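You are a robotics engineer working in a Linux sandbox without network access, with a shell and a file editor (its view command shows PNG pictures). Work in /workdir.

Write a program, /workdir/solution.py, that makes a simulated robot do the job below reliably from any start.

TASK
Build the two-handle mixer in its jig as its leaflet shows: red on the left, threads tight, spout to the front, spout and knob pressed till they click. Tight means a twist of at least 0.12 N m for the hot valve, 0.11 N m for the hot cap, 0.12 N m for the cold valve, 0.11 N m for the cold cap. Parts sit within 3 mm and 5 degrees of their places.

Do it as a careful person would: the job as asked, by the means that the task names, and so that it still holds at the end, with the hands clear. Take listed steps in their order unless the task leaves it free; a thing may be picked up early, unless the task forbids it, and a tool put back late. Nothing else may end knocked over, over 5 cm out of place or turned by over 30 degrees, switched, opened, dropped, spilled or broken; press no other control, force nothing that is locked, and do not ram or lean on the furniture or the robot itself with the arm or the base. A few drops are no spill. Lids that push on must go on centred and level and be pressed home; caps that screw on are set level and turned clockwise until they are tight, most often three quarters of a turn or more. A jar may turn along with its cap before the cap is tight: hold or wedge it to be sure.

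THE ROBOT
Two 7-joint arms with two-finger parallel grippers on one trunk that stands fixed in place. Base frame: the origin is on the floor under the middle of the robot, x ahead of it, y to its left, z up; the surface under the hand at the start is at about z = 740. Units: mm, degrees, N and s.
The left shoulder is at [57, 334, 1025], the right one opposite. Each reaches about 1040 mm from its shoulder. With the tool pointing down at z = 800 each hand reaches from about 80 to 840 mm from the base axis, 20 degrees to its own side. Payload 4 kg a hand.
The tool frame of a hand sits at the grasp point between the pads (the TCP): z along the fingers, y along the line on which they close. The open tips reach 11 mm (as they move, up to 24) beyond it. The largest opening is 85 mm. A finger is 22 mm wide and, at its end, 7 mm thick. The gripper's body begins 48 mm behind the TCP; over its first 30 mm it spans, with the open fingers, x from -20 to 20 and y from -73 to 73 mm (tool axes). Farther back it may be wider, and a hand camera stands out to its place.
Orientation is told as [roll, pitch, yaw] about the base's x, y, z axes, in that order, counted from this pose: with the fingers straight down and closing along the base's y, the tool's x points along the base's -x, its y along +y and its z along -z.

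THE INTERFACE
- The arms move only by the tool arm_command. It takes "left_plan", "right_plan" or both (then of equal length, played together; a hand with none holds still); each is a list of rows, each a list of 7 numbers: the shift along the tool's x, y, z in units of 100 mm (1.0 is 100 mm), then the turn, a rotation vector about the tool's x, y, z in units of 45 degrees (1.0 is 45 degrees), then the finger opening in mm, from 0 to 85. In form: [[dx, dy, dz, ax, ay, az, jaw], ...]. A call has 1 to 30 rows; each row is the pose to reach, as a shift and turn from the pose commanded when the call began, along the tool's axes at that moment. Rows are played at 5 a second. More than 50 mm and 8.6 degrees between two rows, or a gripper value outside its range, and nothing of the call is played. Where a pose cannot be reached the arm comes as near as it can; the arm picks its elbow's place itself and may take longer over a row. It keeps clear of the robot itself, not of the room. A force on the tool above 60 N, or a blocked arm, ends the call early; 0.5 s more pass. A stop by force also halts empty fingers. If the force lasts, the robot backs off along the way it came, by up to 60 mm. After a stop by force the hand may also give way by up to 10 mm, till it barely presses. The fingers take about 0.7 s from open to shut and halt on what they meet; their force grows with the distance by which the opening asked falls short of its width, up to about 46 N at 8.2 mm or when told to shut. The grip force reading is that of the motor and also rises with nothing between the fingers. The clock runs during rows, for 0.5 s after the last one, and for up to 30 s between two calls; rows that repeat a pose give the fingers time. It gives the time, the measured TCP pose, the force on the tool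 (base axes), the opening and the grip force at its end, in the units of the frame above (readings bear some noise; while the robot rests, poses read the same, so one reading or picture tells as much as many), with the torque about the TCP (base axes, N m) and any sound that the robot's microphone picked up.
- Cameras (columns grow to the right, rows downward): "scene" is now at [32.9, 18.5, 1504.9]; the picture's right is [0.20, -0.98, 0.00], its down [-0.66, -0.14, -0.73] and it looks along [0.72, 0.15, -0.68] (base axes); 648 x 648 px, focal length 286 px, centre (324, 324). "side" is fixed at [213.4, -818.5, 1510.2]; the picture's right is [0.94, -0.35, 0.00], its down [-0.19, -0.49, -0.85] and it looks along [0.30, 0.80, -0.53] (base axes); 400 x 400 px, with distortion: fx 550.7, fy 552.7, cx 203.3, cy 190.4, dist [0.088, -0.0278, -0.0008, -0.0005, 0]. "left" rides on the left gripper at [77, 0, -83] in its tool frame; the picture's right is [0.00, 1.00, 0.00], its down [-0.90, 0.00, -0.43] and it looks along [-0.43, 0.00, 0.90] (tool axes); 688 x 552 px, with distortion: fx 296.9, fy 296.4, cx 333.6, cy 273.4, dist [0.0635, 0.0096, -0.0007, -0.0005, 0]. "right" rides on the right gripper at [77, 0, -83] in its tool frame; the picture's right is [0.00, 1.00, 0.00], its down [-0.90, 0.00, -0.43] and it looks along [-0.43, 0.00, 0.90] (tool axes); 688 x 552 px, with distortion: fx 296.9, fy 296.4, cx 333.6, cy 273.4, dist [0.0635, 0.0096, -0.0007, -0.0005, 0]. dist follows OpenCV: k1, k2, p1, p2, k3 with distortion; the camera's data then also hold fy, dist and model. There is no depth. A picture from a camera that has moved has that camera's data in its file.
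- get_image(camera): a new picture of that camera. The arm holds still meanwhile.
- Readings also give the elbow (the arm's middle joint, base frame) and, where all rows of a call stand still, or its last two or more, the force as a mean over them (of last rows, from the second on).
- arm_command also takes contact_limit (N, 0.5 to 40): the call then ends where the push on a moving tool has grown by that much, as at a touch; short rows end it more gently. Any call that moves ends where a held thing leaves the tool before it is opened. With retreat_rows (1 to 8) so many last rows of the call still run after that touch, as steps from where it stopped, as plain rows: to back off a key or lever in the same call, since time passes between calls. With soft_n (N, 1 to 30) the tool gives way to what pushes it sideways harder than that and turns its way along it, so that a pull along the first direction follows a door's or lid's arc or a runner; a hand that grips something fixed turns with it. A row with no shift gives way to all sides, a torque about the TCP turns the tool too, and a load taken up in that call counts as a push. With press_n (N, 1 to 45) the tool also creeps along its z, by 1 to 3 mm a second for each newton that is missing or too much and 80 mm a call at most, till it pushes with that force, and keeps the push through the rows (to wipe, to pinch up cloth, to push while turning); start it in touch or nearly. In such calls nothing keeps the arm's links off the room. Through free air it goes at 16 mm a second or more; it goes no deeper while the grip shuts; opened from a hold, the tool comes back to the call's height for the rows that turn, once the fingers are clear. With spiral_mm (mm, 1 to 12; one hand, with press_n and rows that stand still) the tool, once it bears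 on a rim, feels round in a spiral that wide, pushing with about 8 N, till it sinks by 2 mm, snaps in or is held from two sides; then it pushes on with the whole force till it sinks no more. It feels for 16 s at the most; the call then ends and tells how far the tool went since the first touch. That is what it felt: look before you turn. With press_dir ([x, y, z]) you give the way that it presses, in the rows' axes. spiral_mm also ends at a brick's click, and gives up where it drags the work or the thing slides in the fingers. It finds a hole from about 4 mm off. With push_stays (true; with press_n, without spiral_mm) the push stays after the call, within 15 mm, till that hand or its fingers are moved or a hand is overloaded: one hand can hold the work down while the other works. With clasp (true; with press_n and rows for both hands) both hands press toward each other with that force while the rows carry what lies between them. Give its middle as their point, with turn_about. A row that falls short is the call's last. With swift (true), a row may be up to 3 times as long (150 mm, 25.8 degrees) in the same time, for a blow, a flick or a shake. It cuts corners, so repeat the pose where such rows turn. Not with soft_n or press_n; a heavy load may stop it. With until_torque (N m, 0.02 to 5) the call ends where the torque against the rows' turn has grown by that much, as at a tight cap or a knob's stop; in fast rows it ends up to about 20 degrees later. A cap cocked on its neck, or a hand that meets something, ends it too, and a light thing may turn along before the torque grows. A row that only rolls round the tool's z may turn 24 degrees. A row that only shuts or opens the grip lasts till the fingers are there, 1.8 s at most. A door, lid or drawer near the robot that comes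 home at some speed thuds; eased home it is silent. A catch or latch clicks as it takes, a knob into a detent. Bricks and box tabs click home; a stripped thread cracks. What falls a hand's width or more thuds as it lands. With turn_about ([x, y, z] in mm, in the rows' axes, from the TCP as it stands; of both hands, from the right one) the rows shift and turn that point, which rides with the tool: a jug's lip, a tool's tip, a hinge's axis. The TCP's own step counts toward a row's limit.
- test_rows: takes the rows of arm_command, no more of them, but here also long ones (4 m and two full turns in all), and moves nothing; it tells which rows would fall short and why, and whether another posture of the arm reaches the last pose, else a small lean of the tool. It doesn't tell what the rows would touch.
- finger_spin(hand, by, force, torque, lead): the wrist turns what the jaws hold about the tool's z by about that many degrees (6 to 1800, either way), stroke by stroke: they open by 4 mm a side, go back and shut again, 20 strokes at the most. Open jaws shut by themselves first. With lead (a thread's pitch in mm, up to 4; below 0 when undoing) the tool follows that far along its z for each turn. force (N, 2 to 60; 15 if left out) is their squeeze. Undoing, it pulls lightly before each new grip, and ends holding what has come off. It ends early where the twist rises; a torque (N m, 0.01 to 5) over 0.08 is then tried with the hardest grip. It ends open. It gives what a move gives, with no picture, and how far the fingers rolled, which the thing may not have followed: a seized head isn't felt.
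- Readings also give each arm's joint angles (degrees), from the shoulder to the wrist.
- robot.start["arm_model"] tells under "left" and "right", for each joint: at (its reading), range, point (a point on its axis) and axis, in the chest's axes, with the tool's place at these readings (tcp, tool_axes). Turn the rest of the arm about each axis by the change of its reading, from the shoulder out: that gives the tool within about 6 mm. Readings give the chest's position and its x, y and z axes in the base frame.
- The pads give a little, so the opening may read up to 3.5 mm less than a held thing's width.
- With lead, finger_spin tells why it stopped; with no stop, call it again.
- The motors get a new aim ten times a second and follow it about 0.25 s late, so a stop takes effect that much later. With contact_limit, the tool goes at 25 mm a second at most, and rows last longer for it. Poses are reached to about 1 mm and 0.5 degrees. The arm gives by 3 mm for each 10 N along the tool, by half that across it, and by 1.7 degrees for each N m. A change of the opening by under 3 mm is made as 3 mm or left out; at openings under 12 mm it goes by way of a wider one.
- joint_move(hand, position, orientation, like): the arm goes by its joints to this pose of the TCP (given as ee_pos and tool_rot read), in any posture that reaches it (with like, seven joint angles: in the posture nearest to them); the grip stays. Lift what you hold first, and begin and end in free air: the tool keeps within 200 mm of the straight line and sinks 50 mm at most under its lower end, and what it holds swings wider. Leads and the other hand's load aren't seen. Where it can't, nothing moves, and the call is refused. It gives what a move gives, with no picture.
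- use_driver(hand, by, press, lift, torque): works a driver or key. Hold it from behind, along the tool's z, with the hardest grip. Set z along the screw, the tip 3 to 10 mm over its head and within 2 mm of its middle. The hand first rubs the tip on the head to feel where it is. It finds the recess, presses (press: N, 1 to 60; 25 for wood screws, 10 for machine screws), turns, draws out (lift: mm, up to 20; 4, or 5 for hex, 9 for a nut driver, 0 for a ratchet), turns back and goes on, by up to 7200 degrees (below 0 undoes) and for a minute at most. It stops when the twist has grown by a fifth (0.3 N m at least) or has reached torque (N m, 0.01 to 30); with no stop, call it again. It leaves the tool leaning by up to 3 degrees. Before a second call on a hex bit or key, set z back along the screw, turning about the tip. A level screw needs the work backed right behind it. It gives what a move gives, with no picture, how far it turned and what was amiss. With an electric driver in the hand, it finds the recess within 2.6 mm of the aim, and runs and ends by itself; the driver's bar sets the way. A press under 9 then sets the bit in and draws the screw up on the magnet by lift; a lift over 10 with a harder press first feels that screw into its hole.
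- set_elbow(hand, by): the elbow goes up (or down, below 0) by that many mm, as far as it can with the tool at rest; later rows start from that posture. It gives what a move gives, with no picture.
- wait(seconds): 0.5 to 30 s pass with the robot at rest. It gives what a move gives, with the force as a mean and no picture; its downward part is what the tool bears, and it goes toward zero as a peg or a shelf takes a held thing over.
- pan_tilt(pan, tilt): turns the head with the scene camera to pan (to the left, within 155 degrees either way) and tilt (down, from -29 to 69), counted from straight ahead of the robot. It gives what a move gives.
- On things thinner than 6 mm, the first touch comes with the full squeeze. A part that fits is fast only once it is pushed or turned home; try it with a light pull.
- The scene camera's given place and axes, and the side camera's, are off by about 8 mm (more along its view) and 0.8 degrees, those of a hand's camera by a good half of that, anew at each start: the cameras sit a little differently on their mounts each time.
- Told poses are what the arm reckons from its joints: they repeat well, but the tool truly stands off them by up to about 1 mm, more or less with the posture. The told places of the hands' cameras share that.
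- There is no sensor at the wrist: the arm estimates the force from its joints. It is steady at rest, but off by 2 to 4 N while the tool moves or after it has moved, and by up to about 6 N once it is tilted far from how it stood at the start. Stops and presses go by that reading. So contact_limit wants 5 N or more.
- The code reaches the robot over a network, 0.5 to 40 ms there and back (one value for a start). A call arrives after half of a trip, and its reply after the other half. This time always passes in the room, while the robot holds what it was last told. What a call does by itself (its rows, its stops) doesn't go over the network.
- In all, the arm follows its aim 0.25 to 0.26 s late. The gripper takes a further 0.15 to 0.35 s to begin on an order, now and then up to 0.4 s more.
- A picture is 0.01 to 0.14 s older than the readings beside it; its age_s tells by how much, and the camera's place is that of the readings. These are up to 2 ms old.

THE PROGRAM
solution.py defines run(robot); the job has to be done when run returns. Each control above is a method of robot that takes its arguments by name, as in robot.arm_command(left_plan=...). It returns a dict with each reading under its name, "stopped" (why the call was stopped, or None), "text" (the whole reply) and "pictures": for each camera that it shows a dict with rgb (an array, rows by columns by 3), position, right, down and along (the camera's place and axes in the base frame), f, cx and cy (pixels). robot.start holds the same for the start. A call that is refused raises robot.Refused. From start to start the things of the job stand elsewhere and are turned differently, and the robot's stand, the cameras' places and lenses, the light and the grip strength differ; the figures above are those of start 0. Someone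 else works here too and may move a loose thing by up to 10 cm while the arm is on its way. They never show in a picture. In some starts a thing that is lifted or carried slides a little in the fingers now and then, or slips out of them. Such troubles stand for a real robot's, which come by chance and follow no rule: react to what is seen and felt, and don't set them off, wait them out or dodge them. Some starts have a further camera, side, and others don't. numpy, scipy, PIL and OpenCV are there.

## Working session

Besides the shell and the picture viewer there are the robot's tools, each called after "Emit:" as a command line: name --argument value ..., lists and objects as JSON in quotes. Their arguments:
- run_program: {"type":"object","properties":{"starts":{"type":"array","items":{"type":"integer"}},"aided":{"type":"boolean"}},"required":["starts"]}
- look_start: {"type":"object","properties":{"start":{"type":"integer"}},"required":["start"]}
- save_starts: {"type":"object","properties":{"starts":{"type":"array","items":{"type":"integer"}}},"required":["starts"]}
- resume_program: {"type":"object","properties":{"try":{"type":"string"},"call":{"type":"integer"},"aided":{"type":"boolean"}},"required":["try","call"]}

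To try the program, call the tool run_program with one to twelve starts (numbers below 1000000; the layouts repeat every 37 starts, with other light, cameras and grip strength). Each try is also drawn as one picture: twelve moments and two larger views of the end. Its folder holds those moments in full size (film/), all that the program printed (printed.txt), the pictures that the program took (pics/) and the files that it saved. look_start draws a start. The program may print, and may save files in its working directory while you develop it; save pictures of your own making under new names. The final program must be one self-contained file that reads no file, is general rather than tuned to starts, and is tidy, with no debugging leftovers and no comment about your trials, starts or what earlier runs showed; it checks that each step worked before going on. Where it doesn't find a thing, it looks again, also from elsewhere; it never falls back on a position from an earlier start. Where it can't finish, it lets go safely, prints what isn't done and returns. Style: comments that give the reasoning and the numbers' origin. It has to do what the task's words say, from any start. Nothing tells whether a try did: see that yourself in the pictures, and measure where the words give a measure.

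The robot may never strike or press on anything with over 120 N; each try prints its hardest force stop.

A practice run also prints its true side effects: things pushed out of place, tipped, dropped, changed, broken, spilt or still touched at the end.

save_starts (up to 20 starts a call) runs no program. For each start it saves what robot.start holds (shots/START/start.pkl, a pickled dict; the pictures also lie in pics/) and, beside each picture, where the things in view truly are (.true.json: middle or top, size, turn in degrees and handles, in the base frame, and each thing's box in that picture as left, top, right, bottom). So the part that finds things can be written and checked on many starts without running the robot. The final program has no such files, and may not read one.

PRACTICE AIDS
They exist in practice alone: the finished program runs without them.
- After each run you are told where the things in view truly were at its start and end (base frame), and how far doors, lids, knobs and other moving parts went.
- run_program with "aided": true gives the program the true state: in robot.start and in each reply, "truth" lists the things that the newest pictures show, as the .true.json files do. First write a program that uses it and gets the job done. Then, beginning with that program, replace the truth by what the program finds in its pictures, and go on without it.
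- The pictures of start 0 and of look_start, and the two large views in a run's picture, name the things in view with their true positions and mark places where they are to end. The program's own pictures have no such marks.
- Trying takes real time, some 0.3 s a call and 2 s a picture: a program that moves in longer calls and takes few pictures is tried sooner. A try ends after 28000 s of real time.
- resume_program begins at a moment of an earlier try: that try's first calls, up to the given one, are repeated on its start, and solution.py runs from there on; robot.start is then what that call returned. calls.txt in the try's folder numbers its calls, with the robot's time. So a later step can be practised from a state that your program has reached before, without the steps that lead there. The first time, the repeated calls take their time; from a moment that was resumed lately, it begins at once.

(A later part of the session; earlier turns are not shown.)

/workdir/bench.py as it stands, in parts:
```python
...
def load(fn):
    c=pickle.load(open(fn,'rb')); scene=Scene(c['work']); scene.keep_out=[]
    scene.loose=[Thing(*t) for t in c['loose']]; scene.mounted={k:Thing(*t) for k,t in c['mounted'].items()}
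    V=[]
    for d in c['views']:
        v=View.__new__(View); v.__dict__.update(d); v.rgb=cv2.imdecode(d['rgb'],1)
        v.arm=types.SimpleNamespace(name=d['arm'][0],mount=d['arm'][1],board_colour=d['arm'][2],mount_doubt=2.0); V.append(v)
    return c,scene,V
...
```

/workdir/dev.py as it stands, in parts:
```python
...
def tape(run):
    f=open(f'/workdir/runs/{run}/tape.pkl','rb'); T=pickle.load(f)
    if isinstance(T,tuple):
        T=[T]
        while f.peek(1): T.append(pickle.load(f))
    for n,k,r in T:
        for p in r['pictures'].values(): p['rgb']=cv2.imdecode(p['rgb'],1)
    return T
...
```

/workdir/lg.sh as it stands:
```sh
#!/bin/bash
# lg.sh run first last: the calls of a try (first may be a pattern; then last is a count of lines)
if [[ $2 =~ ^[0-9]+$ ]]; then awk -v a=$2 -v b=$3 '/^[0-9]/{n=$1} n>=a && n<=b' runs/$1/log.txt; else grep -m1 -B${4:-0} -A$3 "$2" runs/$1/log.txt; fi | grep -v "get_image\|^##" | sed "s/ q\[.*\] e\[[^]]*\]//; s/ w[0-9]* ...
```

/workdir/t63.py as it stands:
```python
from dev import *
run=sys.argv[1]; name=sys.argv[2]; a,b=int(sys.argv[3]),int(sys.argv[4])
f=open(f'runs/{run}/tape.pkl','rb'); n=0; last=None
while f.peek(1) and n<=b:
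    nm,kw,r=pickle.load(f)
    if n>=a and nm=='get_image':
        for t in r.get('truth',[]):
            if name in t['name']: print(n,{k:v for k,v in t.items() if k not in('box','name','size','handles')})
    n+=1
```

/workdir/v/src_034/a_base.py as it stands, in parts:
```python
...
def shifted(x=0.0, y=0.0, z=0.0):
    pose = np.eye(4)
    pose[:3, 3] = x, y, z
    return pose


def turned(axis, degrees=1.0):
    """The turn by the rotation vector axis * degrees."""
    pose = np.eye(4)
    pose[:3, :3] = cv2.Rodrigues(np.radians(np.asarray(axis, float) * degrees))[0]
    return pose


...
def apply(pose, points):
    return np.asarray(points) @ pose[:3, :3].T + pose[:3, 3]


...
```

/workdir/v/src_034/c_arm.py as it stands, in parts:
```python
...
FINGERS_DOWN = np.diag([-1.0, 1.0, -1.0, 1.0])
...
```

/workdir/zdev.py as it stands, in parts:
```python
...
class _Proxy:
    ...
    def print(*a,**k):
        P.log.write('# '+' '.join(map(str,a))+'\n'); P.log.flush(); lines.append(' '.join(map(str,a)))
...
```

```bash
cd /workdir; cat t61.py; cat > t67.py <<'EOF'
from dev import *
import glob,re
for d in sorted(glob.glob('runs/03[2-9]_start*')+glob.glob('runs/04*_start*')):
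    try: lines=open(d+'/log.txt').read().splitlines()
    except: continue
    ev=[]; n=0; cur=None
    for l in lines:
        m=re.match(r'(\d+) ',l)
        if m: n=int(m[1])
        m=re.match(r'# plan (hot|cold) handle True (\w+) .* lean (\d+) (\d+)',l)
        if m: cur=[m[1],m[2],m[3],m[4],[]]
        if cur and (l.startswith('#   lower') or l.startswith('#   spiral')): cur[4].append(l.split()[2])
        m=re.match(r'# measure (hot|cold) handle \S+ \S+ off .* yaw (\S+) \[\s*(\S+)\s+(\S+)\s*\]',l)
        if m and cur: ev.append((n,cur,float(m[2]),float(m[3]),float(m[4]))); cur=None
    f=open(d+'/tape.pkl','rb'); k=0; tr={}
    try:
      while f.peek(1):
        nm,kw,r=pickle.load(f)
        if nm=='get_image' and any(e[0]==k for e in ev): tr[k]=r.get('truth',[])
        k+=1
    except Exception as e: pass
    for n,c,yaw,hx,hy in ev:
        y=hy+(51 if c[0]=='hot' else -51)
        t=[t for t in tr.get(n,[]) if 'handle' in t['name'] and abs(t['centre'][1]-y)<8 and t['centre'][2]>840]
        print(d[5:],c,'meas',round((yaw+45)%90-45,1),'true',[(t_['yaw']+45)%90-45 for t_ in t], round(hx))
EOF
python t67.py
```

```text
import pickle,sys,glob,re
def wrap(a,p): return (a+p/2)%p-p/2
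for run in sorted(glob.glob('runs/03[01]_start*')) if len(sys.argv)<2 else sorted(glob.glob(f'runs/{sys.argv[1]}_start*')):
    f=open(run+'/tape.pkl','rb'); H={1:[],-1:[]}; n=0; hub=None
    while f.peek(1):
        name,kw,r=pickle.load(f); T=r.get('truth') or []
        for t in T:
            if t['name']=='tap body': hub=t['centre']
        if name=='get_image' and hub:
          for t in T:
            if t['name']=='cross handle' and 854<t['centre'][2]<858:
                s=1 if t['centre'][1]>hub[1] else -1
                cap=[c for c in T if c['name'].endswith('cap') and abs(c['centre'][1]-t['centre'][1])<5 and c['centre'][2]>870]
                e=(round(wrap(t['yaw'],90)),'' if not cap else 'c' if cap[0]['centre'][2]>875.5 else 'T')
                if not H[s] or H[s][-1][1:]!=e: H[s].append((n,*e))
        n+=1
    log=open(run+'/log.txt').read()
    for s,w in ((1,'hot'),(-1,'cold')):
        m=[round(wrap(float(x),90),1) for x in re.findall(rf'# measure {w} handle .*? yaw (\S+)',log)]
        print(run[5:].replace('_start',':'),w[0],m,' '.join(f'{y}{c}' for n,y,c in H[s]))
033_start1 ['hot', 'left', '0', '0', ['1.4']] meas 1.3 true [0.0] 650
033_start1 ['cold', 'left', '10', '10', ['0.4']] meas -2.0 true [-3.0] 650
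033_start11 ['hot', 'left', '0', '0', ['0.8']] meas 2.1 true [0.0] 599
033_start11 ['cold', 'right', '0', '0', ['-0.2']] meas 0.1 true [0.0] 601
033_start13 ['hot', 'left', '0', '0', ['0.2']] meas 1.6 true [0.0] 700
033_start13 ['cold', 'right', '10', '10', ['9.8']] meas -1.2 true [-1.0] 700
033_start14 ['hot', 'left', '5', '5', ['2.0']] meas 2.5 true [0.0] 699
033_start14 ['cold', 'right', '5', '5', ['1.8']] meas -1.2 true [0.0] 700
033_start17 ['hot', 'left', '5', '5', ['0.0']] meas 2.1 true [0.0] 701
033_start17 ['cold', 'right', '10', '10', ['7.3']] meas -1.6 true [-1.0] 700
033_start22 ['hot', 'left', '10', '10', ['-0.0']] meas -1.3 true [-1.0] 651
033_start22 ['cold', 'right', '10', '10', ['17.1', '9.4']] meas -1.6 true [0.0] 651
033_start7 ['hot', 'left', '0', '0', ['0.7']] meas 0.2 true [0.0] 701
033_start7 ['cold', 'left', '15', '15', ['9.6']] meas 0.4 true [0.0] 700
033_start8 ['hot', 'left', '0', '0', ['0.5']] meas -1.6 true [-4.0] 600
033_start8 ['cold', 'right', '0', '0', ['0.7']] meas 1.4 true [1.0] 601
033_start9 ['hot', 'left', '0', '0', ['0.6']] meas 1.8 true [0.0] 648
033_start9 ['cold', 'right', '0', '0', ['11.7']] meas 1.5 true [1.0] 650
034_start10 ['hot', 'left', '0', '0', ['0.4']] meas 1.7 true [-1.0] 648
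034_start10 ['cold', 'left', '10', '10', ['9.5']] meas 3.1 true [1.0] 648
034_start12 ['hot', 'left', '15', '15', ['8.3']] meas -2.8 true [-4.0] 600
034_start12 ['cold', 'left', '0', '0', ['0.2']] meas 2.0 true [0.0] 600
034_start16 ['hot', 'left', '0', '0', ['1.0']] meas 1.7 true [0.0] 600
034_start16 ['cold', 'right', '0', '0', ['1.2']] meas 1.9 true [1.0] 600
034_start18 ['hot', 'left', '5', '5', ['-0.3']] meas 1.1 true [-1.0] 650
034_start18 ['cold', 'right', '0', '0', ['0.7']] meas 1.5 true [0.0] 649
034_start19 ['hot', 'left', '0', '0', ['0.7']] meas 2.1 true [0.0] 601
034_start19 ['cold', 'right', '0', '0', ['1.0']] meas 0.6 true [0.0] 601
034_start20 ['hot', 'left', '5', '5', ['0.7']] meas 0.2 true [-2.0] 700
034_start20 ['cold', 'right', '5', '5', ['-0.2']] meas -0.3 true [-1.0] 699
034_start23 ['hot', 'left', '0', '0', ['0.3']] meas 2.5 true [0.0] 600
034_start23 ['cold', 'right', '15', '15', ['4.4']] meas -0.4 true [0.0] 599
034_start24 ['hot', 'left', '10', '10', ['7.9']] meas 0.3 true [-1.0] 700
034_start24 ['cold', 'right', '5', '5', ['-0.3']] meas -0.1 true [0.0] 699
034_start4 ['hot', 'left', '0', '0', ['-0.1']] meas -0.5 true [0.0] 650
034_start4 ['cold', 'right', '0', '0', ['1.0']] meas -0.5 true [-1.0] 650
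```

```bash
cd /workdir; python t63.py 034_start12 "cross handle" 207 232 | cut -c1-120; ./lg.sh 033_start8 "plan hot handle True" 18; n=$(grep -B1 "plan hot handle True" runs/033_start8/log.txt | head -1 | cut -d' ' -f1); python t63.py 033_start8 "cross handle" $n $((n+20)) | cut -c1-120;  ./lg.sh 033_start1 "plan cold handle True" 18; n=$(grep -B1 "plan cold handle True" runs/033_start1/log.txt | head -1 | cut -d' ' -f1); python t63.py 033_start1 "cross handle" $n $((n+20)) | cut -c1-120
```

```text
207 {'centre': [654.0, 302.0, 760.0], 'yaw': -123.0, 'tilt': 0, 'foot_top_z': [750.0, 770.0]}
207 {'centre': [652.0, 2.0, 760.0], 'yaw': -115.0, 'tilt': 0, 'foot_top_z': [750.0, 770.0]}
209 {'centre': [654.0, 302.0, 760.0], 'yaw': -123.0, 'tilt': 0, 'foot_top_z': [750.0, 770.0]}
209 {'centre': [652.0, 2.0, 760.0], 'yaw': -115.0, 'tilt': 0, 'foot_top_z': [750.0, 770.0]}
211 {'centre': [654.0, 302.0, 760.0], 'yaw': -123.0, 'tilt': 0, 'foot_top_z': [750.0, 770.0]}
211 {'centre': [652.0, 2.0, 760.0], 'yaw': -115.0, 'tilt': 0, 'foot_top_z': [750.0, 770.0]}
217 {'centre': [600.0, 202.0, 896.0], 'yaw': -180.0, 'tilt': 6, 'foot_top_z': [881.0, 910.0]}
217 {'centre': [652.0, 2.0, 760.0], 'yaw': -115.0, 'tilt': 0, 'foot_top_z': [750.0, 770.0]}
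226 {'centre': [600.0, 201.0, 856.0], 'yaw': 176.0, 'tilt': 0, 'foot_top_z': [846.0, 866.0]}
226 {'centre': [652.0, 2.0, 760.0], 'yaw': -115.0, 'tilt': 0, 'foot_top_z': [750.0, 770.0]}
228 {'centre': [600.0, 201.0, 856.0], 'yaw': 176.0, 'tilt': 0, 'foot_top_z': [846.0, 866.0]}
228 {'centre': [652.0, 2.0, 760.0], 'yaw': -115.0, 'tilt': 0, 'foot_top_z': [750.0, 770.0]}
230 {'centre': [600.0, 201.0, 856.0], 'yaw': 176.0, 'tilt': 0, 'foot_top_z': [846.0, 866.0]}
230 {'centre': [652.0, 2.0, 760.0], 'yaw': -115.0, 'tilt': 0, 'foot_top_z': [750.0, 770.0]}
232 {'centre': [600.0, 201.0, 856.0], 'yaw': 176.0, 'tilt': 0, 'foot_top_z': [846.0, 866.0]}
232 {'centre': [652.0, 2.0, 760.0], 'yaw': -115.0, 'tilt': 0, 'foot_top_z': [750.0, 770.0]}
# plan hot handle True left 2.5 [613.3 192.2 760.5] 0 lean 0 0
245 L c4 [613.0,192.9,815.6] [0.1,0.1,-77.2] F[-1.5,-0.4,-0.8] T0.17 g48.4 
# before 0.56 [-0. -0.1 -0. ]
247 L c1 [612.8,192.5,798.0] [0.1,0.1,-77.3] F[-1.8,-0.3,-1.8] T0.15 g48.4 
248 L c3 feel [613.3,192.6,776.7] [0.1,0.1,-77.3] F[0.1,-1.0,-0.5] T0.16 g48.4 
249 L c1 [613.1,192.5,777.0] [0.1,0.1,-77.3] F[-0.3,-1.3,0.0] T0.15 g32.4 
250 L c3 [612.9,191.5,811.3] [0.1,0.1,-77.4] F[-0.6,-1.4,-1.6] T0.13 g32.4 
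251 L c24 [601.3,51.3,910.7] [0.0,0.0,135.1] F[-1.2,-0.1,-2.3] T0.12 g32.4 
# in hand [38.4 38.4] 0 [-0. 0. -0.4] [-0. -0. 0.]
253 L c1 [599.1,50.3,907.0] [0.0,-0.1,135.1] F[-0.2,0.2,-2.1] T0.11 g32.4 
254 L c4 feel [600.1,51.3,873.1] [-0.1,0.0,135.2] F[0.9,0.9,2.7] T0.09 g32.4 
# lower 0.5
255 L c1 [600.2,51.3,873.1] [0.0,-0.1,135.2] F[0.3,1.3,-0.1] T0.1 g32.4 
256 L c1 [600.4,51.0,873.1] [0.1,0.0,135.2] F[-0.3,1.2,-1.6] T0.12 g32.8 
257 L c1 [600.6,51.1,873.6] [0.0,-0.1,134.8] F[-0.2,1.1,0.3] T0.19 g32.8 
258 L c1 [600.3,50.8,872.2] [0.0,-0.2,134.9] F[-1.4,1.5,-1.7] T0.2 g39.2 
259 L c1 [600.2,50.3,873.0] [0.0,-0.2,134.9] F[-0.4,-0.3,-0.8] T0.17 g65.2 
244 {'centre': [613.0, 192.0, 760.0], 'yaw': -33.0, 'tilt': 0, 'foot_top_z': [750.0, 770.0]}
244 {'centre': [615.0, -132.0, 760.0], 'yaw': -108.0, 'tilt': 0, 'foot_top_z': [750.0, 770.0]}
246 {'centre': [613.0, 192.0, 760.0], 'yaw': -33.0, 'tilt': 0, 'foot_top_z': [750.0, 770.0]}
246 {'centre': [615.0, -132.0, 760.0], 'yaw': -108.0, 'tilt': 0, 'foot_top_z': [750.0, 770.0]}
252 {'centre': [601.0, 51.0, 894.0], 'yaw': -180.0, 'tilt': 0, 'foot_top_z': [884.0, 904.0]}
252 {'centre': [615.0, -132.0, 760.0], 'yaw': -108.0, 'tilt': 0, 'foot_top_z': [750.0, 770.0]}
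261 {'centre': [601.0, 51.0, 856.0], 'yaw': 176.0, 'tilt': 0, 'foot_top_z': [846.0, 866.0]}
261 {'centre': [615.0, -132.0, 760.0], 'yaw': -108.0, 'tilt': 0, 'foot_top_z': [750.0, 770.0]}
264 {'centre': [601.0, 51.0, 856.0], 'yaw': 176.0, 'tilt': 0, 'foot_top_z': [846.0, 866.0]}
264 {'centre': [615.0, -132.0, 760.0], 'yaw': -108.0, 'tilt': 0, 'foot_top_z': [750.0, 770.0]}
# plan cold handle True right 2.5 [ 674.3 -159.7 760.3] 0 lean 0 0
332 R c4 [673.2,-159.4,815.4] [-0.1,0.1,-103.2] F[-0.6,1.6,0.7] T0.04 g48.1 
# before 0.56 [ 0. -0. 0.1]
334 R c1 [673.6,-159.3,797.9] [-0.1,0.0,-103.0] F[1.2,1.7,0.7] T0.08 g48.1 
335 R c3 feel [674.2,-159.4,776.6] [-0.1,0.0,-103.0] F[0.2,1.0,0.3] T0.07 g48.1 
336 R c1 [674.2,-159.6,777.0] [-0.1,0.0,-103.0] F[-0.4,1.2,0.6] T0.07 g32.4 
337 R c3 [674.0,-159.9,812.0] [-0.1,0.1,-103.0] F[0.2,1.4,-1.0] T0.09 g32.4 
338 R c18 [652.8,-63.3,916.8] [0.1,0.1,150.3] F[0.3,0.6,-0.5] T-0.01 g32.4 
339 R c3 [649.3,-48.3,912.5] [0.0,0.0,135.1] F[-0.5,1.5,-1.5] T0.09 g48.3 
340 R c1 [649.6,-49.7,911.2] [0.1,0.0,135.1] F[-0.5,0.9,-0.2] T0.13 g48.3 
341 R wait {'seconds': 1.0} [649.6,-49.6,911.6] [0.0,0.0,135.1] F[-0.5,0.9,0.0] T0.12 g48.3 
342 R c1 [649.6,-49.6,911.6] [0.0,0.0,135.1] F[-0.6,0.9,-0.1] T0.12 g0.0 
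# DROP handle 18 21 [ 3.1 -64.8 166.8]
# cold handle: the part slipped out of the fingers
343 R c1 [649.6,-49.6,911.6] [0.0,0.0,135.1] F[-0.5,0.9,-0.1] T0.12 g14.0 
344 R c5 [649.9,-49.2,951.0] [0.0,0.1,135.1] F[-0.1,0.6,0.3] T-0.01 g14.0 
345 R c6 [629.7,-127.9,922.0] [-16.7,-19.0,118.3] F[0.9,0.3,-1.2] T0.11 g85.3 
331 {'centre': [650.0, 52.0, 856.0], 'yaw': 180.0, 'tilt': 0, 'foot_top_z': [846.0, 866.0]}
331 {'centre': [675.0, -159.0, 760.0], 'yaw': -59.0, 'tilt': 0, 'foot_top_z': [750.0, 770.0]}
333 {'centre': [650.0, 52.0, 856.0], 'yaw': 180.0, 'tilt': 0, 'foot_top_z': [846.0, 866.0]}
333 {'centre': [675.0, -159.0, 760.0], 'yaw': -59.0, 'tilt': 0, 'foot_top_z': [750.0, 770.0]}
346 {'centre': [650.0, 52.0, 856.0], 'yaw': 180.0, 'tilt': 0, 'foot_top_z': [846.0, 866.0]}
346 {'centre': [739.0, -50.0, 760.0], 'yaw': -6.0, 'tilt': 180, 'foot_top_z': [750.0, 770.0]}
348 {'centre': [650.0, 52.0, 856.0], 'yaw': 180.0, 'tilt': 0, 'foot_top_z': [846.0, 866.0]}
348 {'centre': [739.0, -50.0, 760.0], 'yaw': -6.0, 'tilt': 180, 'foot_top_z': [750.0, 770.0]}
350 {'centre': [650.0, 52.0, 856.0], 'yaw': 180.0, 'tilt': 0, 'foot_top_z': [846.0, 866.0]}
350 {'centre': [739.0, -50.0, 760.0], 'yaw': -6.0, 'tilt': 180, 'foot_top_z': [750.0, 770.0]}
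```

```bash
cd /workdir; grep -n -E "^# measure" runs/034_start10/log.txt | awk '{print $1,$3,$4,$(NF-1),$NF}' | head -30; cat zdev.py mk.sh
```

```text
81:# hot valve [647.8 99.8]
156:# cold valve [649.1 100.7]
225:# hot shroud [649.9 101.7]
276:# cold shroud [648.2 105.1]
321:# hot handle [648.1 105.3]
346:# cold handle [647.9 105.3]
371:# hot cap [647.9 105.3]
439:# cold cap [648.3 105.5]
507:# rod -0.0 [648. 105.3]
550:# knob 1.0 [648.4 105.5]
577:# knob 0.0 [648. 105.3]
601:# ring 0.8 [648.1 105.5]
629:# spout -0.2 [648.2 105.5]
653:# spout -2.2 [647.9 105.7]
663:# hot shroud [647.8 105.4]
664:# cold shroud [647.8 105.4]
665:# hot handle [647.8 105.4]
666:# cold handle [647.8 105.4]
667:# hot cap [647.8 105.4]
668:# cold cap [647.8 105.4]
669:# rod 0.0 [647.8 105.4]
670:# knob -0.2 [647.8 105.4]
686:# knob 0.2 [648.2 105.6]
687:# ring -0.4 [647.8 105.4]
688:# spout -2.1 [647.8 105.4]


# ---- development harness (not part of the final file) ----
import pickle as _pk, time as _tm, traceback as _tb, resource as _rs
np.set_printoptions(precision=1, suppress=True, linewidth=200, legacy='1.25')
_run, _print = run, print
def _unpack(fn,upto):
    T=[]; f=open(fn,'rb')
    while len(T)<upto: T.append(_pk.load(f))
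    return T
def _decoded(r): return dict(r,pictures={c:dict(p,rgb=cv2.imdecode(p['rgb'],1)) for c,p in r['pictures'].items()})
class _Proxy:
    def __init__(s, robot, tape=None):
        s._r=robot; s.Refused=robot.Refused; s.log=open('log.txt','w'); s.f=open('tape.pkl','wb'); s.n=0; s.old=tape or []
        s.start=_decoded(s.old[0][2]) if s.old else robot.start
        s.record('start',{},s.start); s.t0=_tm.process_time(); s.now=0; s.w0=_tm.time()
    def record(s,name,kw,r):
        pics={c:dict(p,rgb=cv2.imencode('.png',np.ascontiguousarray(p['rgb']),[cv2.IMWRITE_PNG_COMPRESSION,1])[1]) for c,p in (r.get('pictures') or {}).items()}
        _pk.dump((name,kw,dict(r,pictures=pics)),s.f); s.f.flush(); s.n+=1
    def __getattr__(s, name):
        def call(**kw):
            while s.n<len(s.old) and s.old[s.n][0]=='dev': s.record('dev',s.old[s.n][1],_decoded(s.old[s.n][2]))
            n=s.n
            if n<len(s.old):
                if s.old[n][0]!=name: raise SystemExit(f'tape differs at {n}: {name} / {s.old[n][0]}')
                r=_decoded(s.old[n][2])
            else:
                if s.now>_BUDGET: raise SystemExit('budget')
                r=getattr(s._r,name)(**kw)
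            s.now=r.get('time_s',s.now)
            s.record(name,kw,r)
            h=kw.get('hand') or kw.get('camera') or ('left' if 'left_plan' in kw else 'right')
            if h in ('left','right') and h+'_ee_pos' in r:
                notes=[l[:110] for l in r['text'].split('\n') if not l.startswith(('left_','right_','time_s','chest','head pan','stops so')) and 'joints allow' not in l]
                rows=kw.get(h+'_plan',[]); o={k:v for k,v in kw.items() if not k.endswith('_plan') and k not in('hand','camera','press_dir')}
                s.log.write(f"{n} t{r['time_s']} w{_tm.time()-s.w0:.0f} {h[0].upper()} {name[:5]}{len(rows) or ''} {o or ''} {r[h+'_ee_pos']} {r[h+'_tool_rot']} F{r[h+'_ft_force']} T{r[h+'_torque'][2]} g{r[h+'_finger_gap']} q{[round(q) for q in r[h+'_joint angles']]} e{[round(q) for q in r[h+'_elbow']]} {notes or ''}\n".replace(', ',','))
                if _SPY and 'truth' in r and n>=len(s.old) and rows and 885<r[h+'_ee_pos'][2]<900 and rows[-1][6] in (0,34) and 23<r[h+'_finger_gap']<35.5 and not 25<r[h+'_finger_gap']<33.3:
                    p=s._r.get_image(camera=h); s.record('dev',{'camera':h},p)
                    s.log.write(f"## {[(t['name'][:6],t['centre'][1:],t['yaw']) for t in p['truth'] if t['name'] in ('cross handle','hot valve','cold valve','hot cap','cold cap') and abs(t['centre'][1]-r[h+'_ee_pos'][1])<30]}\n")
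            else: s.log.write(f'{n} {name} {r["text"][:300]!r}\n')
            s.log.flush(); return r
        return call
_RESUME=None; _BUDGET=3500; _SPY=False; _DROPS=0; _SEED=3
_rng=np.random.default_rng(0); _dropped=set(); _travel=travel
def travel(arm,scene,goal,load=None):
    if not(load and _DROPS and load.kind+str(len(scene.mounted)) not in _dropped): return _travel(arm,scene,goal,load)
    _dropped.add(load.kind+str(len(scene.mounted)))
    if _rng.random()>_DROPS*{"rod":3.5,"spout":3,"knob":2}.get(load.kind,1): return _travel(arm,scene,goal,load)
    def sweep(poses):
        del arm.sweep
        k=int(_rng.integers(1,len(poses)+1)); arm.sweep(poses[:k]); where=arm.pose[:3,3]
        arm.jaw=min(arm.gap+16,85); arm.sweep((poses[k:]+poses[-1:]*3)[:3]); arm.grip(arm.jaw); arm.call('wait',seconds=1.0); arm.grip(0)
        print('DROP',load.kind,k,len(poses),apply(inv(scene.work),where))
        raise Trouble('the part slipped out of the fingers')
    arm.sweep=sweep
    try: _travel(arm,scene,goal,load)
    finally: arm.__dict__.pop('sweep',None)
def run(robot):
    global print,_rng
    P=_Proxy(robot,_unpack(_RESUME[0],_RESUME[1]+1) if _RESUME else None)
    _rng=np.random.default_rng(int(abs(P.start['left_ee_pos'][0])*10)+_SEED)
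    def print(*a,**k):
        P.log.write('# '+' '.join(map(str,a))+'\n'); P.log.flush(); lines.append(' '.join(map(str,a)))
    lines=[]
    try: _run(P)
    except BaseException: print(_tb.format_exc())
    _print(lines[-1][-300:] if lines else '', f'| cpu {_tm.process_time()-P.t0:.0f}s {_rs.getrusage(0).ru_maxrss//1024}MB')
#!/bin/bash
cat src/[a-h]_*.py zdev.py > solution.py
if [ -n "$1" ]; then echo "_RESUME=('/workdir/runs/$1/tape.pkl',$2)" >> solution.py; fi
python -c "import ast;ast.parse(open('solution.py').read())"
```

```bash
cd /workdir; sed -n 226,277p runs/034_start10/log.txt | grep -v "get_image" | sed "s/ q\[.*\] e\[[^]]*\]//; s/ w[0-9]* / /; s/ t[0-9.]* / /" | cut -c1-190; python t63.py 034_start10 "tap body" 60 245 | awk '{k=$3 $4 $5 $7; if(k!=p)print; p=k}' | cut -c1-100
```

```text
192 L arm_c15  [340.1,430.9,990.1] [0.2,0.2,179.8] F[2.9,-0.7,1.5] T-0.09 g65.6 
193 R arm_c11  [583.6,-114.3,843.1] [0.4,0.0,113.0] F[-0.4,2.0,1.7] T0.18 g85.2 
195 R arm_c23  [584.5,-113.9,842.4] [0.1,0.0,-67.1] F[-0.5,-2.6,0.9] T-0.04 g85.2 
# plan cold shroud True right 1.9 [ 583.2 -110.1  769.6] 0 lean 10 10
197 R arm_c2  [585.6,-118.5,824.9] [-0.2,10.0,-72.0] F[1.3,-0.6,0.4] T0.21 g51.2 
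#   before 0.77 [ 0.1 -0.1  0.2]
199 R arm_c1  [584.1,-115.5,807.5] [-0.1,10.0,-71.9] F[-0.1,-0.2,1.2] T0.18 g51.2 
200 R arm_c3 {'contact_limit': 8.0} [583.7,-111.6,785.6] [-0.1,10.0,-72.0] F[-0.1,0.9,1.2] T0.1 g51.2 
201 R arm_c1  [583.4,-111.8,786.4] [-0.1,10.0,-72.0] F[-0.8,-0.4,1.6] T0.1 g41.6 
202 R arm_c3  [583.7,-112.2,821.5] [0.0,10.0,-72.0] F[1.1,0.2,1.6] T0.13 g41.6 
203 R arm_c14  [607.2,-52.2,926.6] [-0.3,8.6,-93.2] F[0.0,0.6,0.7] T0.19 g26.8 ['heard: thud','stopped in row 8 (right hand): the held thing left the tool; the commanded pose is now the meas
# cold shroud: the part slipped out of the fingers
204 R arm_c3  [607.0,-51.8,946.6] [-0.2,8.6,-93.2] F[1.0,-0.8,0.4] T0.0 g0.0 
205 R arm_c1  [607.0,-52.6,946.7] [-0.2,8.6,-93.2] F[0.8,-1.4,-0.3] T0.01 g14.0 
206 R arm_c5  [607.0,-57.9,986.3] [-0.2,8.6,-93.2] F[1.0,0.7,1.0] T0.23 g14.0 
207 R arm_c22  [535.1,-90.0,921.7] [-24.9,0.1,117.1] F[1.8,-0.1,1.0] T0.25 g85.2 
209 R arm_c15  [607.6,-51.1,940.1] [-0.1,-0.2,-152.3] F[-1.4,0.9,1.1] T0.12 g85.2 
211 R arm_c15  [532.2,-20.7,923.1] [16.6,-18.7,-65.4] F[0.3,-1.5,-1.6] T0.15 g85.2 
213 R arm_c18  [339.8,-430.4,990.0] [-0.3,0.2,179.7] F[0.8,0.2,0.9] T0.06 g85.2 
214 L arm_c16  [591.6,-81.4,844.9] [-0.1,0.0,52.0] F[1.5,0.1,1.4] T-0.03 g85.2 
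216 L arm_c17  [591.5,-82.1,843.2] [0.2,-0.1,-172.9] F[0.6,1.9,2.6] T0.02 g85.2 
# plan cold shroud True left 2.2 [591.5 -81.5 769.7] 0 lean 0 0
218 L arm_c10  [591.4,-81.6,826.6] [0.0,0.0,114.8] F[0.8,0.4,2.0] T0.09 g51.2 
#   before 0.76 [-0.  -0.1 -0.3]
220 L arm_c1  [591.1,-82.0,808.3] [0.0,0.0,115.0] F[-0.2,-0.7,1.0] T0.08 g51.2 
221 L arm_c3 {'contact_limit': 8.0} [590.9,-82.0,787.1] [0.0,0.0,115.0] F[0.7,0.6,1.0] T0.03 g51.2 
222 L arm_c1  [590.9,-82.1,787.9] [0.0,0.0,115.0] F[1.6,0.8,0.1] T-0.04 g51.2 
223 L arm_c1  [591.2,-82.1,787.8] [0.0,0.0,115.0] F[0.9,-0.5,1.9] T0.09 g40.8 
224 L arm_c3  [590.9,-82.4,823.1] [0.0,0.0,115.0] F[0.3,0.3,1.2] T0.03 g40.8 
225 L arm_c21  [649.9,50.4,922.4] [0.3,0.0,-120.1] F[1.9,0.4,2.1] T0.02 g40.8 
227 L arm_c1  [648.3,53.8,920.6] [0.3,0.0,-120.1] F[0.3,0.2,0.6] T0.06 g40.8 
228 L arm_c8 {'contact_limit': 8.0} [648.0,53.5,843.9] [0.2,0.0,-120.1] F[-1.9,0.3,4.7] T0.07 g40.8 
#   lower 0.5
229 L arm_c1  [648.7,53.5,843.8] [0.2,0.0,-120.2] F[-1.3,-1.0,2.5] T0.09 g40.8 
230 L arm_c1  [648.8,53.7,843.8] [0.2,0.0,-120.1] F[-0.2,-1.1,2.0] T0.1 g40.8 
231 L arm_c1  [648.8,53.7,843.7] [0.2,0.0,-120.1] F[-0.1,-1.1,2.2] T0.07 g43.6 
232 L arm_c1  [648.8,53.7,843.7] [0.2,0.0,-120.1] F[0.0,-1.2,2.2] T0.08 g46.8 
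233 L arm_c1  [648.8,53.7,843.8] [0.2,0.0,-120.1] F[0.0,-1.3,2.1] T0.09 g65.6 
234 L arm_c3  [648.8,53.2,883.9] [0.2,0.0,-120.2] F[1.0,1.5,0.7] T-0.1 g65.6 
# measure cold shroud 0.8 0.49 off [ 0.1 -0.1] yaw 0.4 [648.2 105.1]
236 L arm_c14  [654.6,262.0,831.9] [-0.2,15.0,173.4] F[0.5,0.5,1.8] T0.0 g85.2 
64 {'centre': [657.0, 100.0, 793.0], 'yaw': -90.0, 'tilt': 0, 'foot_top_z': [751.0, 836.0]}
135 {'centre': [657.0, 101.0, 793.0], 'yaw': -90.0, 'tilt': 0, 'foot_top_z': [751.0, 836.0]}
167 {'centre': [656.0, 105.0, 793.0], 'yaw': -90.0, 'tilt': 0, 'foot_top_z': [751.0, 836.0]}
```

```bash
cd /workdir; ./lg.sh 034_start10 40 66; ./lg.sh 034_start10 108 192
```

```text
40 R c6 [559.5,-149.7,949.6] [0.0,-0.2,110.4] F[1.3,1.7,0.4] T0.0 g85.2 
42 R c26 [485.8,-107.8,931.1] [16.7,-19.0,-72.5] F[-1.0,1.1,0.2] T0.13 g85.2 
44 R c26 [690.0,-164.0,942.7] [-15.1,-0.1,105.3] F[1.1,-0.5,0.8] T0.23 g85.2 
46 R c25 [669.8,-101.4,931.0] [16.8,-18.8,-77.5] F[-2.3,-1.5,-0.1] T0.17 g85.2 
# calibrated right 0.78 [649.3 100.2 750. ]
# missing ['spout']
48 R c17 [339.5,-430.4,990.9] [-0.2,0.0,179.8] F[0.2,0.0,-0.2] T-0.01 g85.2 
49 L c11 [647.4,403.3,839.2] [0.1,0.0,96.6] F[1.0,0.1,1.7] T-0.04 g85.2 
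51 L c23 [648.5,402.5,840.1] [0.1,0.0,-83.2] F[2.4,0.7,2.9] T-0.09 g85.2 
# plan hot valve True left 5.0 [648.3 403.5 760.5] 90 lean 20 70
53 L c4 [644.2,415.7,816.4] [0.1,-20.0,-71.7] F[1.3,-0.9,2.4] T-0.08 g33.6 
# before 0.63 [-0.2 -0.1 0.3]
55 L c1 [647.1,409.9,800.3] [-0.4,-19.8,-71.5] F[-1.3,1.8,1.0] T-0.05 g33.6 
56 L c3 feel [648.6,401.8,778.9] [-0.5,-19.8,-71.6] F[0.4,-1.0,2.0] T0.02 g33.6 
57 L c1 [648.6,401.9,778.8] [-0.4,-19.8,-71.9] F[1.6,-1.2,2.6] T-0.16 g25.2 
58 L c3 [648.5,401.9,813.6] [-0.4,-19.8,-71.9] F[-1.3,-0.1,-0.2] T-0.06 g25.2 
59 L c19 [640.0,254.6,873.7] [46.2,20.9,-154.1] F[0.1,0.8,0.7] T-0.16 g25.2 
60 L c3 [639.5,227.2,874.1] [44.9,37.3,-164.3] F[-0.7,3.0,0.5] T-0.29 g25.2 
61 L c3 [637.5,199.9,873.3] [37.4,53.7,-178.0] F[-0.5,1.3,1.9] T-0.29 g25.2 
62 L c3 [635.9,172.2,873.1] [14.7,66.8,155.6] F[-3.1,0.6,-0.3] T0.04 g25.2 
63 L c2 [635.5,162.4,862.0] [-0.1,70.1,139.9] F[-0.2,1.5,1.1] T-0.21 g25.2 
65 L c1 [634.5,162.5,859.8] [0.0,70.1,140.0] F[0.3,2.7,0.4] T-0.42 g25.2 
66 L c2 feel [635.1,161.9,845.0] [0.4,70.1,140.4] F[-2.7,0.3,3.7] T0.19 g25.2 ['row 2 : touch
108 L c13 tq [649.0,151.4,848.2] [0.1,-0.2,-174.4] F[0.6,-0.3,0.3] T0.07 g22.0 
# stroke 1060 22.0
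109 L c2 [649.0,151.4,848.2] [0.1,-0.1,175.7] F[1.4,0.2,1.6] T0.24 g22.0 
# stroke 1070 22.0
110 L c2 [649.0,151.5,848.1] [0.1,-0.2,166.0] F[1.0,-1.8,3.4] T0.16 g22.0 
# stroke 1080 22.0
111 L c2 [648.8,151.7,847.9] [0.0,-0.2,156.8] F[-0.4,-1.9,1.7] T0.45 g23.6 
# stroke 1089 23.6
112 L c1 [648.9,150.6,848.1] [0.0,-0.2,155.8] F[-0.1,2.0,-0.1] T-0.11 g33.2 
113 L c3 [649.1,151.0,887.7] [0.0,-0.1,155.8] F[1.3,1.3,1.3] T-0.06 g33.2 
114 L c16 [584.0,-39.7,863.9] [-0.1,0.0,54.9] F[1.9,1.3,0.3] T-0.06 g85.2 
116 L c23 [583.8,-40.6,864.2] [0.4,0.0,-125.2] F[0.9,0.4,0.1] T-0.12 g85.2 
# plan cold valve True left 3.0 [584. -39.7 784. ] 0 lean 0 0
118 L c1 [583.5,-39.5,833.2] [0.0,0.1,-120.2] F[2.0,-0.3,2.5] T-0.07 g33.2 
# before 0.64 [ 0. -0. 0.]
120 L c1 [584.0,-40.3,816.1] [0.0,0.1,-120.2] F[0.7,-0.6,1.6] T-0.04 g33.2 
121 L c3 feel [583.5,-39.8,792.5] [-0.1,0.1,-120.2] F[1.1,-0.9,0.8] T0.08 g33.2 
122 L c1 [583.7,-39.7,792.9] [-0.1,0.1,-120.2] F[0.1,-1.7,2.4] T-0.03 g22.0 
123 L c3 [583.8,-39.7,828.4] [0.0,0.1,-120.2] F[1.7,1.0,-0.5] T-0.05 g22.0 
124 L c27 [648.4,49.7,871.9] [-0.1,0.2,60.1] F[0.4,-0.1,-0.7] T0.06 g22.0 
126 L c1 [649.3,49.4,869.9] [0.0,0.2,60.1] F[-0.1,-1.3,0.2] T0.07 g22.0 
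127 L c2 feel [649.9,50.0,854.4] [-0.1,0.0,60.1] F[-1.0,-0.7,3.0] T-0.02 g22.0 ['row 2 : touch
128 L c1 feel [649.9,50.0,854.4] [-0.1,0.0,59.7] F[2.4,2.1,4.5] T0.02 g22.0 
# lower -0.5
129 L c1 [649.8,50.0,854.4] [-0.1,0.0,59.7] F[3.0,1.7,1.9] T-0.01 g22.0 
130 L c1 [648.9,48.6,855.7] [0.0,0.1,59.6] F[0.5,0.3,-1.0] T-0.02 g22.0 
131 L c1 [649.0,48.6,855.7] [0.0,0.1,59.6] F[0.8,0.4,-1.2] T0.01 g24.8 
132 L c1 [648.9,48.5,855.7] [0.0,0.1,59.6] F[0.8,0.2,-1.3] T-0.01 g27.6 
133 L c1 [649.0,48.6,855.7] [0.0,0.1,59.6] F[0.8,0.2,-1.3] T0.0 g49.6 
134 L c3 [649.4,48.6,895.3] [0.0,0.1,59.6] F[-1.2,0.5,0.5] T0.03 g49.6 
# measure cold valve 4.1 0.56 off [-0. 0.] yaw 30.1 [649.1 100.7]
# screw cold valve left 300 0
136 L c30 [648.7,48.8,894.1] [0.0,-0.1,-67.5] F[1.0,1.4,2.2] T-0.01 g33.6 
137 L c1 [648.7,48.9,894.1] [0.0,-0.1,-60.0] F[0.8,0.2,2.6] T-0.07 g33.6 
139 L c1 [648.5,49.9,875.4] [-0.3,0.3,-60.1] F[1.3,1.0,0.7] T-0.03 g33.6 
140 L c3 feel [648.8,48.8,853.5] [-0.2,0.2,-60.1] F[1.4,-0.2,3.0] T0.07 g33.6 
141 L c1 [649.3,49.5,853.4] [-0.1,0.2,-60.0] F[3.0,0.7,1.7] T0.01 g22.0 
142 L c30 tq [649.4,49.4,852.6] [-0.1,0.1,63.2] F[-0.5,0.0,0.5] T-0.02 g22.0 
143 L c8 tq [649.4,49.3,852.3] [0.0,-0.1,0.0] F[0.3,-1.1,1.7] T0.01 g22.0 
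# stroke 300 22.0
144 L c1 [649.4,49.4,852.4] [0.0,-0.1,0.0] F[0.6,-0.8,1.5] T0.01 g33.2 
145 L c30 [648.9,49.0,852.4] [0.0,-0.2,-123.0] F[-0.6,0.1,1.1] T0.0 g33.2 
146 L c8 [649.0,49.0,852.9] [0.1,0.0,-59.7] F[-1.2,0.1,2.4] T0.1 g33.2 
147 L c1 [649.3,49.2,852.8] [0.1,0.0,-59.7] F[-0.5,-0.3,1.9] T0.07 g22.0 
148 L c30 tq [649.5,49.6,851.9] [0.1,-0.1,63.3] F[0.8,1.3,4.3] T-0.05 g22.0 
149 L c8 tq [649.6,49.3,851.6] [0.1,-0.1,0.0] F[1.7,-1.4,4.7] T0.01 g22.0 
# stroke 600 22.0
150 L c1 [649.1,49.5,851.3] [0.1,-0.1,0.0] F[0.2,1.1,0.9] T-0.09 g33.2 
151 L c30 [649.0,49.1,850.9] [0.1,-0.1,-123.0] F[0.5,-0.5,1.0] T0.08 g33.2 
152 L c8 [648.4,48.9,851.3] [-0.1,0.0,-60.0] F[1.2,0.2,1.0] T0.13 g33.2 
153 L c1 [649.3,49.5,851.3] [0.0,0.0,-60.0] F[1.4,-1.1,1.0] T-0.01 g22.0 
154 L c30 tq [649.2,49.5,850.3] [0.0,-0.1,63.1] F[1.0,0.2,1.6] T-0.01 g22.0 
155 L c8 tq [649.2,49.5,850.1] [0.0,-0.1,0.1] F[0.5,0.1,3.0] T0.04 g22.0 
# stroke 900 22.0
156 L c1 [649.2,49.6,850.1] [0.0,-0.1,0.1] F[0.7,0.2,2.8] T0.04 g33.2 
157 L c30 [648.8,49.1,849.7] [-0.1,-0.1,-123.0] F[0.0,1.2,1.5] T0.06 g33.2 
158 L c8 [648.8,48.7,850.8] [0.0,0.1,-59.8] F[0.5,0.1,2.0] T0.02 g33.2 
159 L c1 [649.4,49.4,849.6] [0.1,0.1,-59.8] F[1.1,-0.7,2.5] T0.01 g22.0 
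160 L c20 tq [649.2,49.6,849.0] [0.0,0.0,140.4] F[2.3,-0.7,2.3] T0.08 g22.0 
# stroke 1060 22.0
161 L c2 [649.3,49.6,849.0] [0.0,0.0,130.6] F[1.1,-0.9,3.2] T0.21 g22.0 
# stroke 1069 22.0
162 L c2 [649.3,49.6,848.9] [0.0,0.0,121.2] F[-0.5,0.6,2.0] T0.18 g22.0 
# stroke 1079 22.0
163 L c2 [649.4,49.3,848.9] [0.0,0.0,112.2] F[0.5,0.6,2.8] T0.47 g23.6 
# stroke 1088 23.6
164 L c1 [649.4,49.4,848.9] [0.0,0.0,111.2] F[0.5,0.8,0.9] T-0.01 g33.2 
165 L c3 [648.7,49.7,889.5] [0.0,0.0,111.2] F[0.6,0.1,0.4] T-0.09 g33.2 
166 L c11 [554.6,374.9,843.1] [0.1,0.1,95.0] F[-1.1,-0.2,1.8] T0.02 g84.8 
168 L c23 [554.4,375.0,843.7] [0.1,0.1,-85.1] F[0.1,1.9,3.5] T0.01 g84.8 
# plan hot shroud True left 1.4 [554.3 379.5 769.9] 0 lean 0 0
170 L c1 [553.4,378.7,827.1] [0.0,0.1,-88.0] F[-0.1,0.9,2.9] T-0.06 g52.0 
# before 0.78 [-0.1 0.1 -0.3]
172 L c1 [554.1,380.2,807.7] [-0.1,0.1,-88.0] F[3.0,2.4,3.5] T0.03 g52.0 
173 L c3 feel [554.0,379.7,786.5] [-0.1,0.1,-88.0] F[-0.3,-0.5,2.1] T0.03 g52.0 
174 L c1 [554.0,379.6,786.6] [0.0,0.1,-88.0] F[1.9,0.6,2.0] T0.01 g41.6 
175 L c3 [554.3,379.6,821.4] [-0.1,0.1,-88.0] F[2.3,2.0,-0.6] T-0.05 g41.6 
176 L c30 [648.4,150.9,926.2] [-0.2,-0.3,69.9] F[0.6,1.6,1.7] T0.03 g41.6 
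177 L c1 [648.7,151.1,920.9] [-0.2,-0.3,70.0] F[1.7,1.4,1.4] T-0.03 g41.6 
179 L c1 [649.1,152.0,919.2] [0.2,0.4,70.0] F[0.7,1.3,0.6] T0.02 g41.6 
180 L c8 feel [649.2,150.9,876.0] [0.1,0.3,70.0] F[1.0,0.6,1.9] T0.06 g41.6 ['row 6 : touch
181 L c4 feel [649.1,151.6,875.4] [0.2,0.3,70.0] F[1.1,1.7,2.2] T0.07 g41.6 ['row 2 : touch
# lower 33.4
182 L c6 {'press_n': 12,'spiral_mm': 4} [648.2,155.3,845.8] [-0.1,0.1,69.7] F[1.0,1.0,-1.1] T-0.09 g41.6 ['the left tool went since the first touch: [-1.4,2.9,-28.7]','ro
183 L c1 feel [648.5,155.1,842.1] [-0.1,0.1,69.8] F[2.0,0.4,2.5] T-0.08 g41.6 ['row 1 : touch
184 L c1 feel [648.5,155.1,842.1] [-0.1,0.1,69.8] F[1.5,0.6,4.9] T-0.07 g41.6 
# spiral 0.1 [-0.9 3.4 0.1]
185 L c1 [648.5,155.1,842.1] [-0.1,0.1,69.8] F[1.9,0.5,2.4] T-0.07 g41.6 
186 L c1 [648.5,155.2,842.1] [-0.1,0.1,69.8] F[-0.5,-0.8,1.0] T-0.01 g41.6 
187 L c1 [649.0,155.2,842.2] [-0.1,0.0,69.8] F[-2.1,-1.1,2.3] T0.0 g45.6 
188 L c1 [649.0,155.2,842.2] [-0.1,0.0,69.8] F[-2.2,-1.1,2.3] T0.0 g49.6 
189 L c1 [649.0,155.2,842.2] [-0.1,0.0,69.8] F[-2.1,-1.1,2.0] T0.0 g65.6 
190 L c3 [649.0,155.6,882.7] [-0.1,0.1,69.7] F[-0.7,-1.6,-0.5] T-0.05 g65.6 
# measure hot shroud -0.7 0.18 off [-0. 0.] yaw -0.4 [649.9 101.7]
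192 L c15 [340.1,430.9,990.1] [0.2,0.2,179.8] F[2.9,-0.7,1.5] T-0.09 g65.6 
```

```bash
cd /workdir; cat > t68.py <<'EOF'
from dev import *
f=open('runs/034_start10/tape.pkl','rb')
for n in range(167):
    nm,kw,r=pickle.load(f)
    if n==165: p=r
print(p['left_ee_pos'],p['left_tool_rot'])
roll,pitch,yaw=p['left_tool_rot']
T=shifted(*p['left_ee_pos'])@turned(Z,yaw)@turned(Y,pitch)@turned(X,roll)@FINGERS_DOWN
for row in kw['left_plan']: print(apply(T,np.array(row[:3])*100).round(1),row[6])
print(r['text'])
EOF
python t68.py
```

```text
[648.7, 49.7, 889.5] [0.0, 0.0, 111.2]
[638.3  85.9 889.4] 85.0
[627.9 122.1 889.3] 85.0
[617.4 158.3 889.2] 85.0
[607.  194.5 889.1] 85.0
[596.6 230.7 888.9] 85.0
[586.2 266.9 888.8] 85.0
[575.7 303.1 888.7] 85.0
[565.3 339.3 888.6] 85.0
[554.9 375.5 888.5] 85.0
[554.9 375.5 866. ] 85.0
[554.9 375.5 843.5] 85.0
time_s: 403.9
left_ee_pos: [554.6, 374.9, 843.1]
left_tool_rot: [0.1, 0.1, 95.0]
left_ft_force: [-1.1, -0.2, 1.8]
left_torque: [-0.11, -0.08, 0.02]
left_finger_gap: 84.8
left_grip_force: 0.1
left_joint angles: [-31.9, 47.0, -45.8, 91.6, 38.0, 58.1, 59.4]
left_elbow: [315.1, 497.0, 1315.0]
right_ee_pos: [340.0, -429.9, 990.6]
right_tool_rot: [0.0, -0.2, -180.0]
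right_ft_force: [0.6, 0.0, 0.4]
right_torque: [-0.12, 0.03, 0.1]
right_finger_gap: 85.2
right_grip_force: 0.1
right_joint angles: [-12.4, 2.4, 7.8, 115.0, -0.4, 62.7, 20.4]
right_elbow: [77.1, -338.9, 1445.0]
left joints allow a turn about the tool's z of: [140.0, -310.0]
chest position: [-0.2, 0.0, 1024.9]
chest axes: [[1.0, 0.0001, 0.0], [-0.0001, 1.0, 0.0], [0.0, 0.0, 1.0]]
head pan, tilt: [0.1, 42.0]
```

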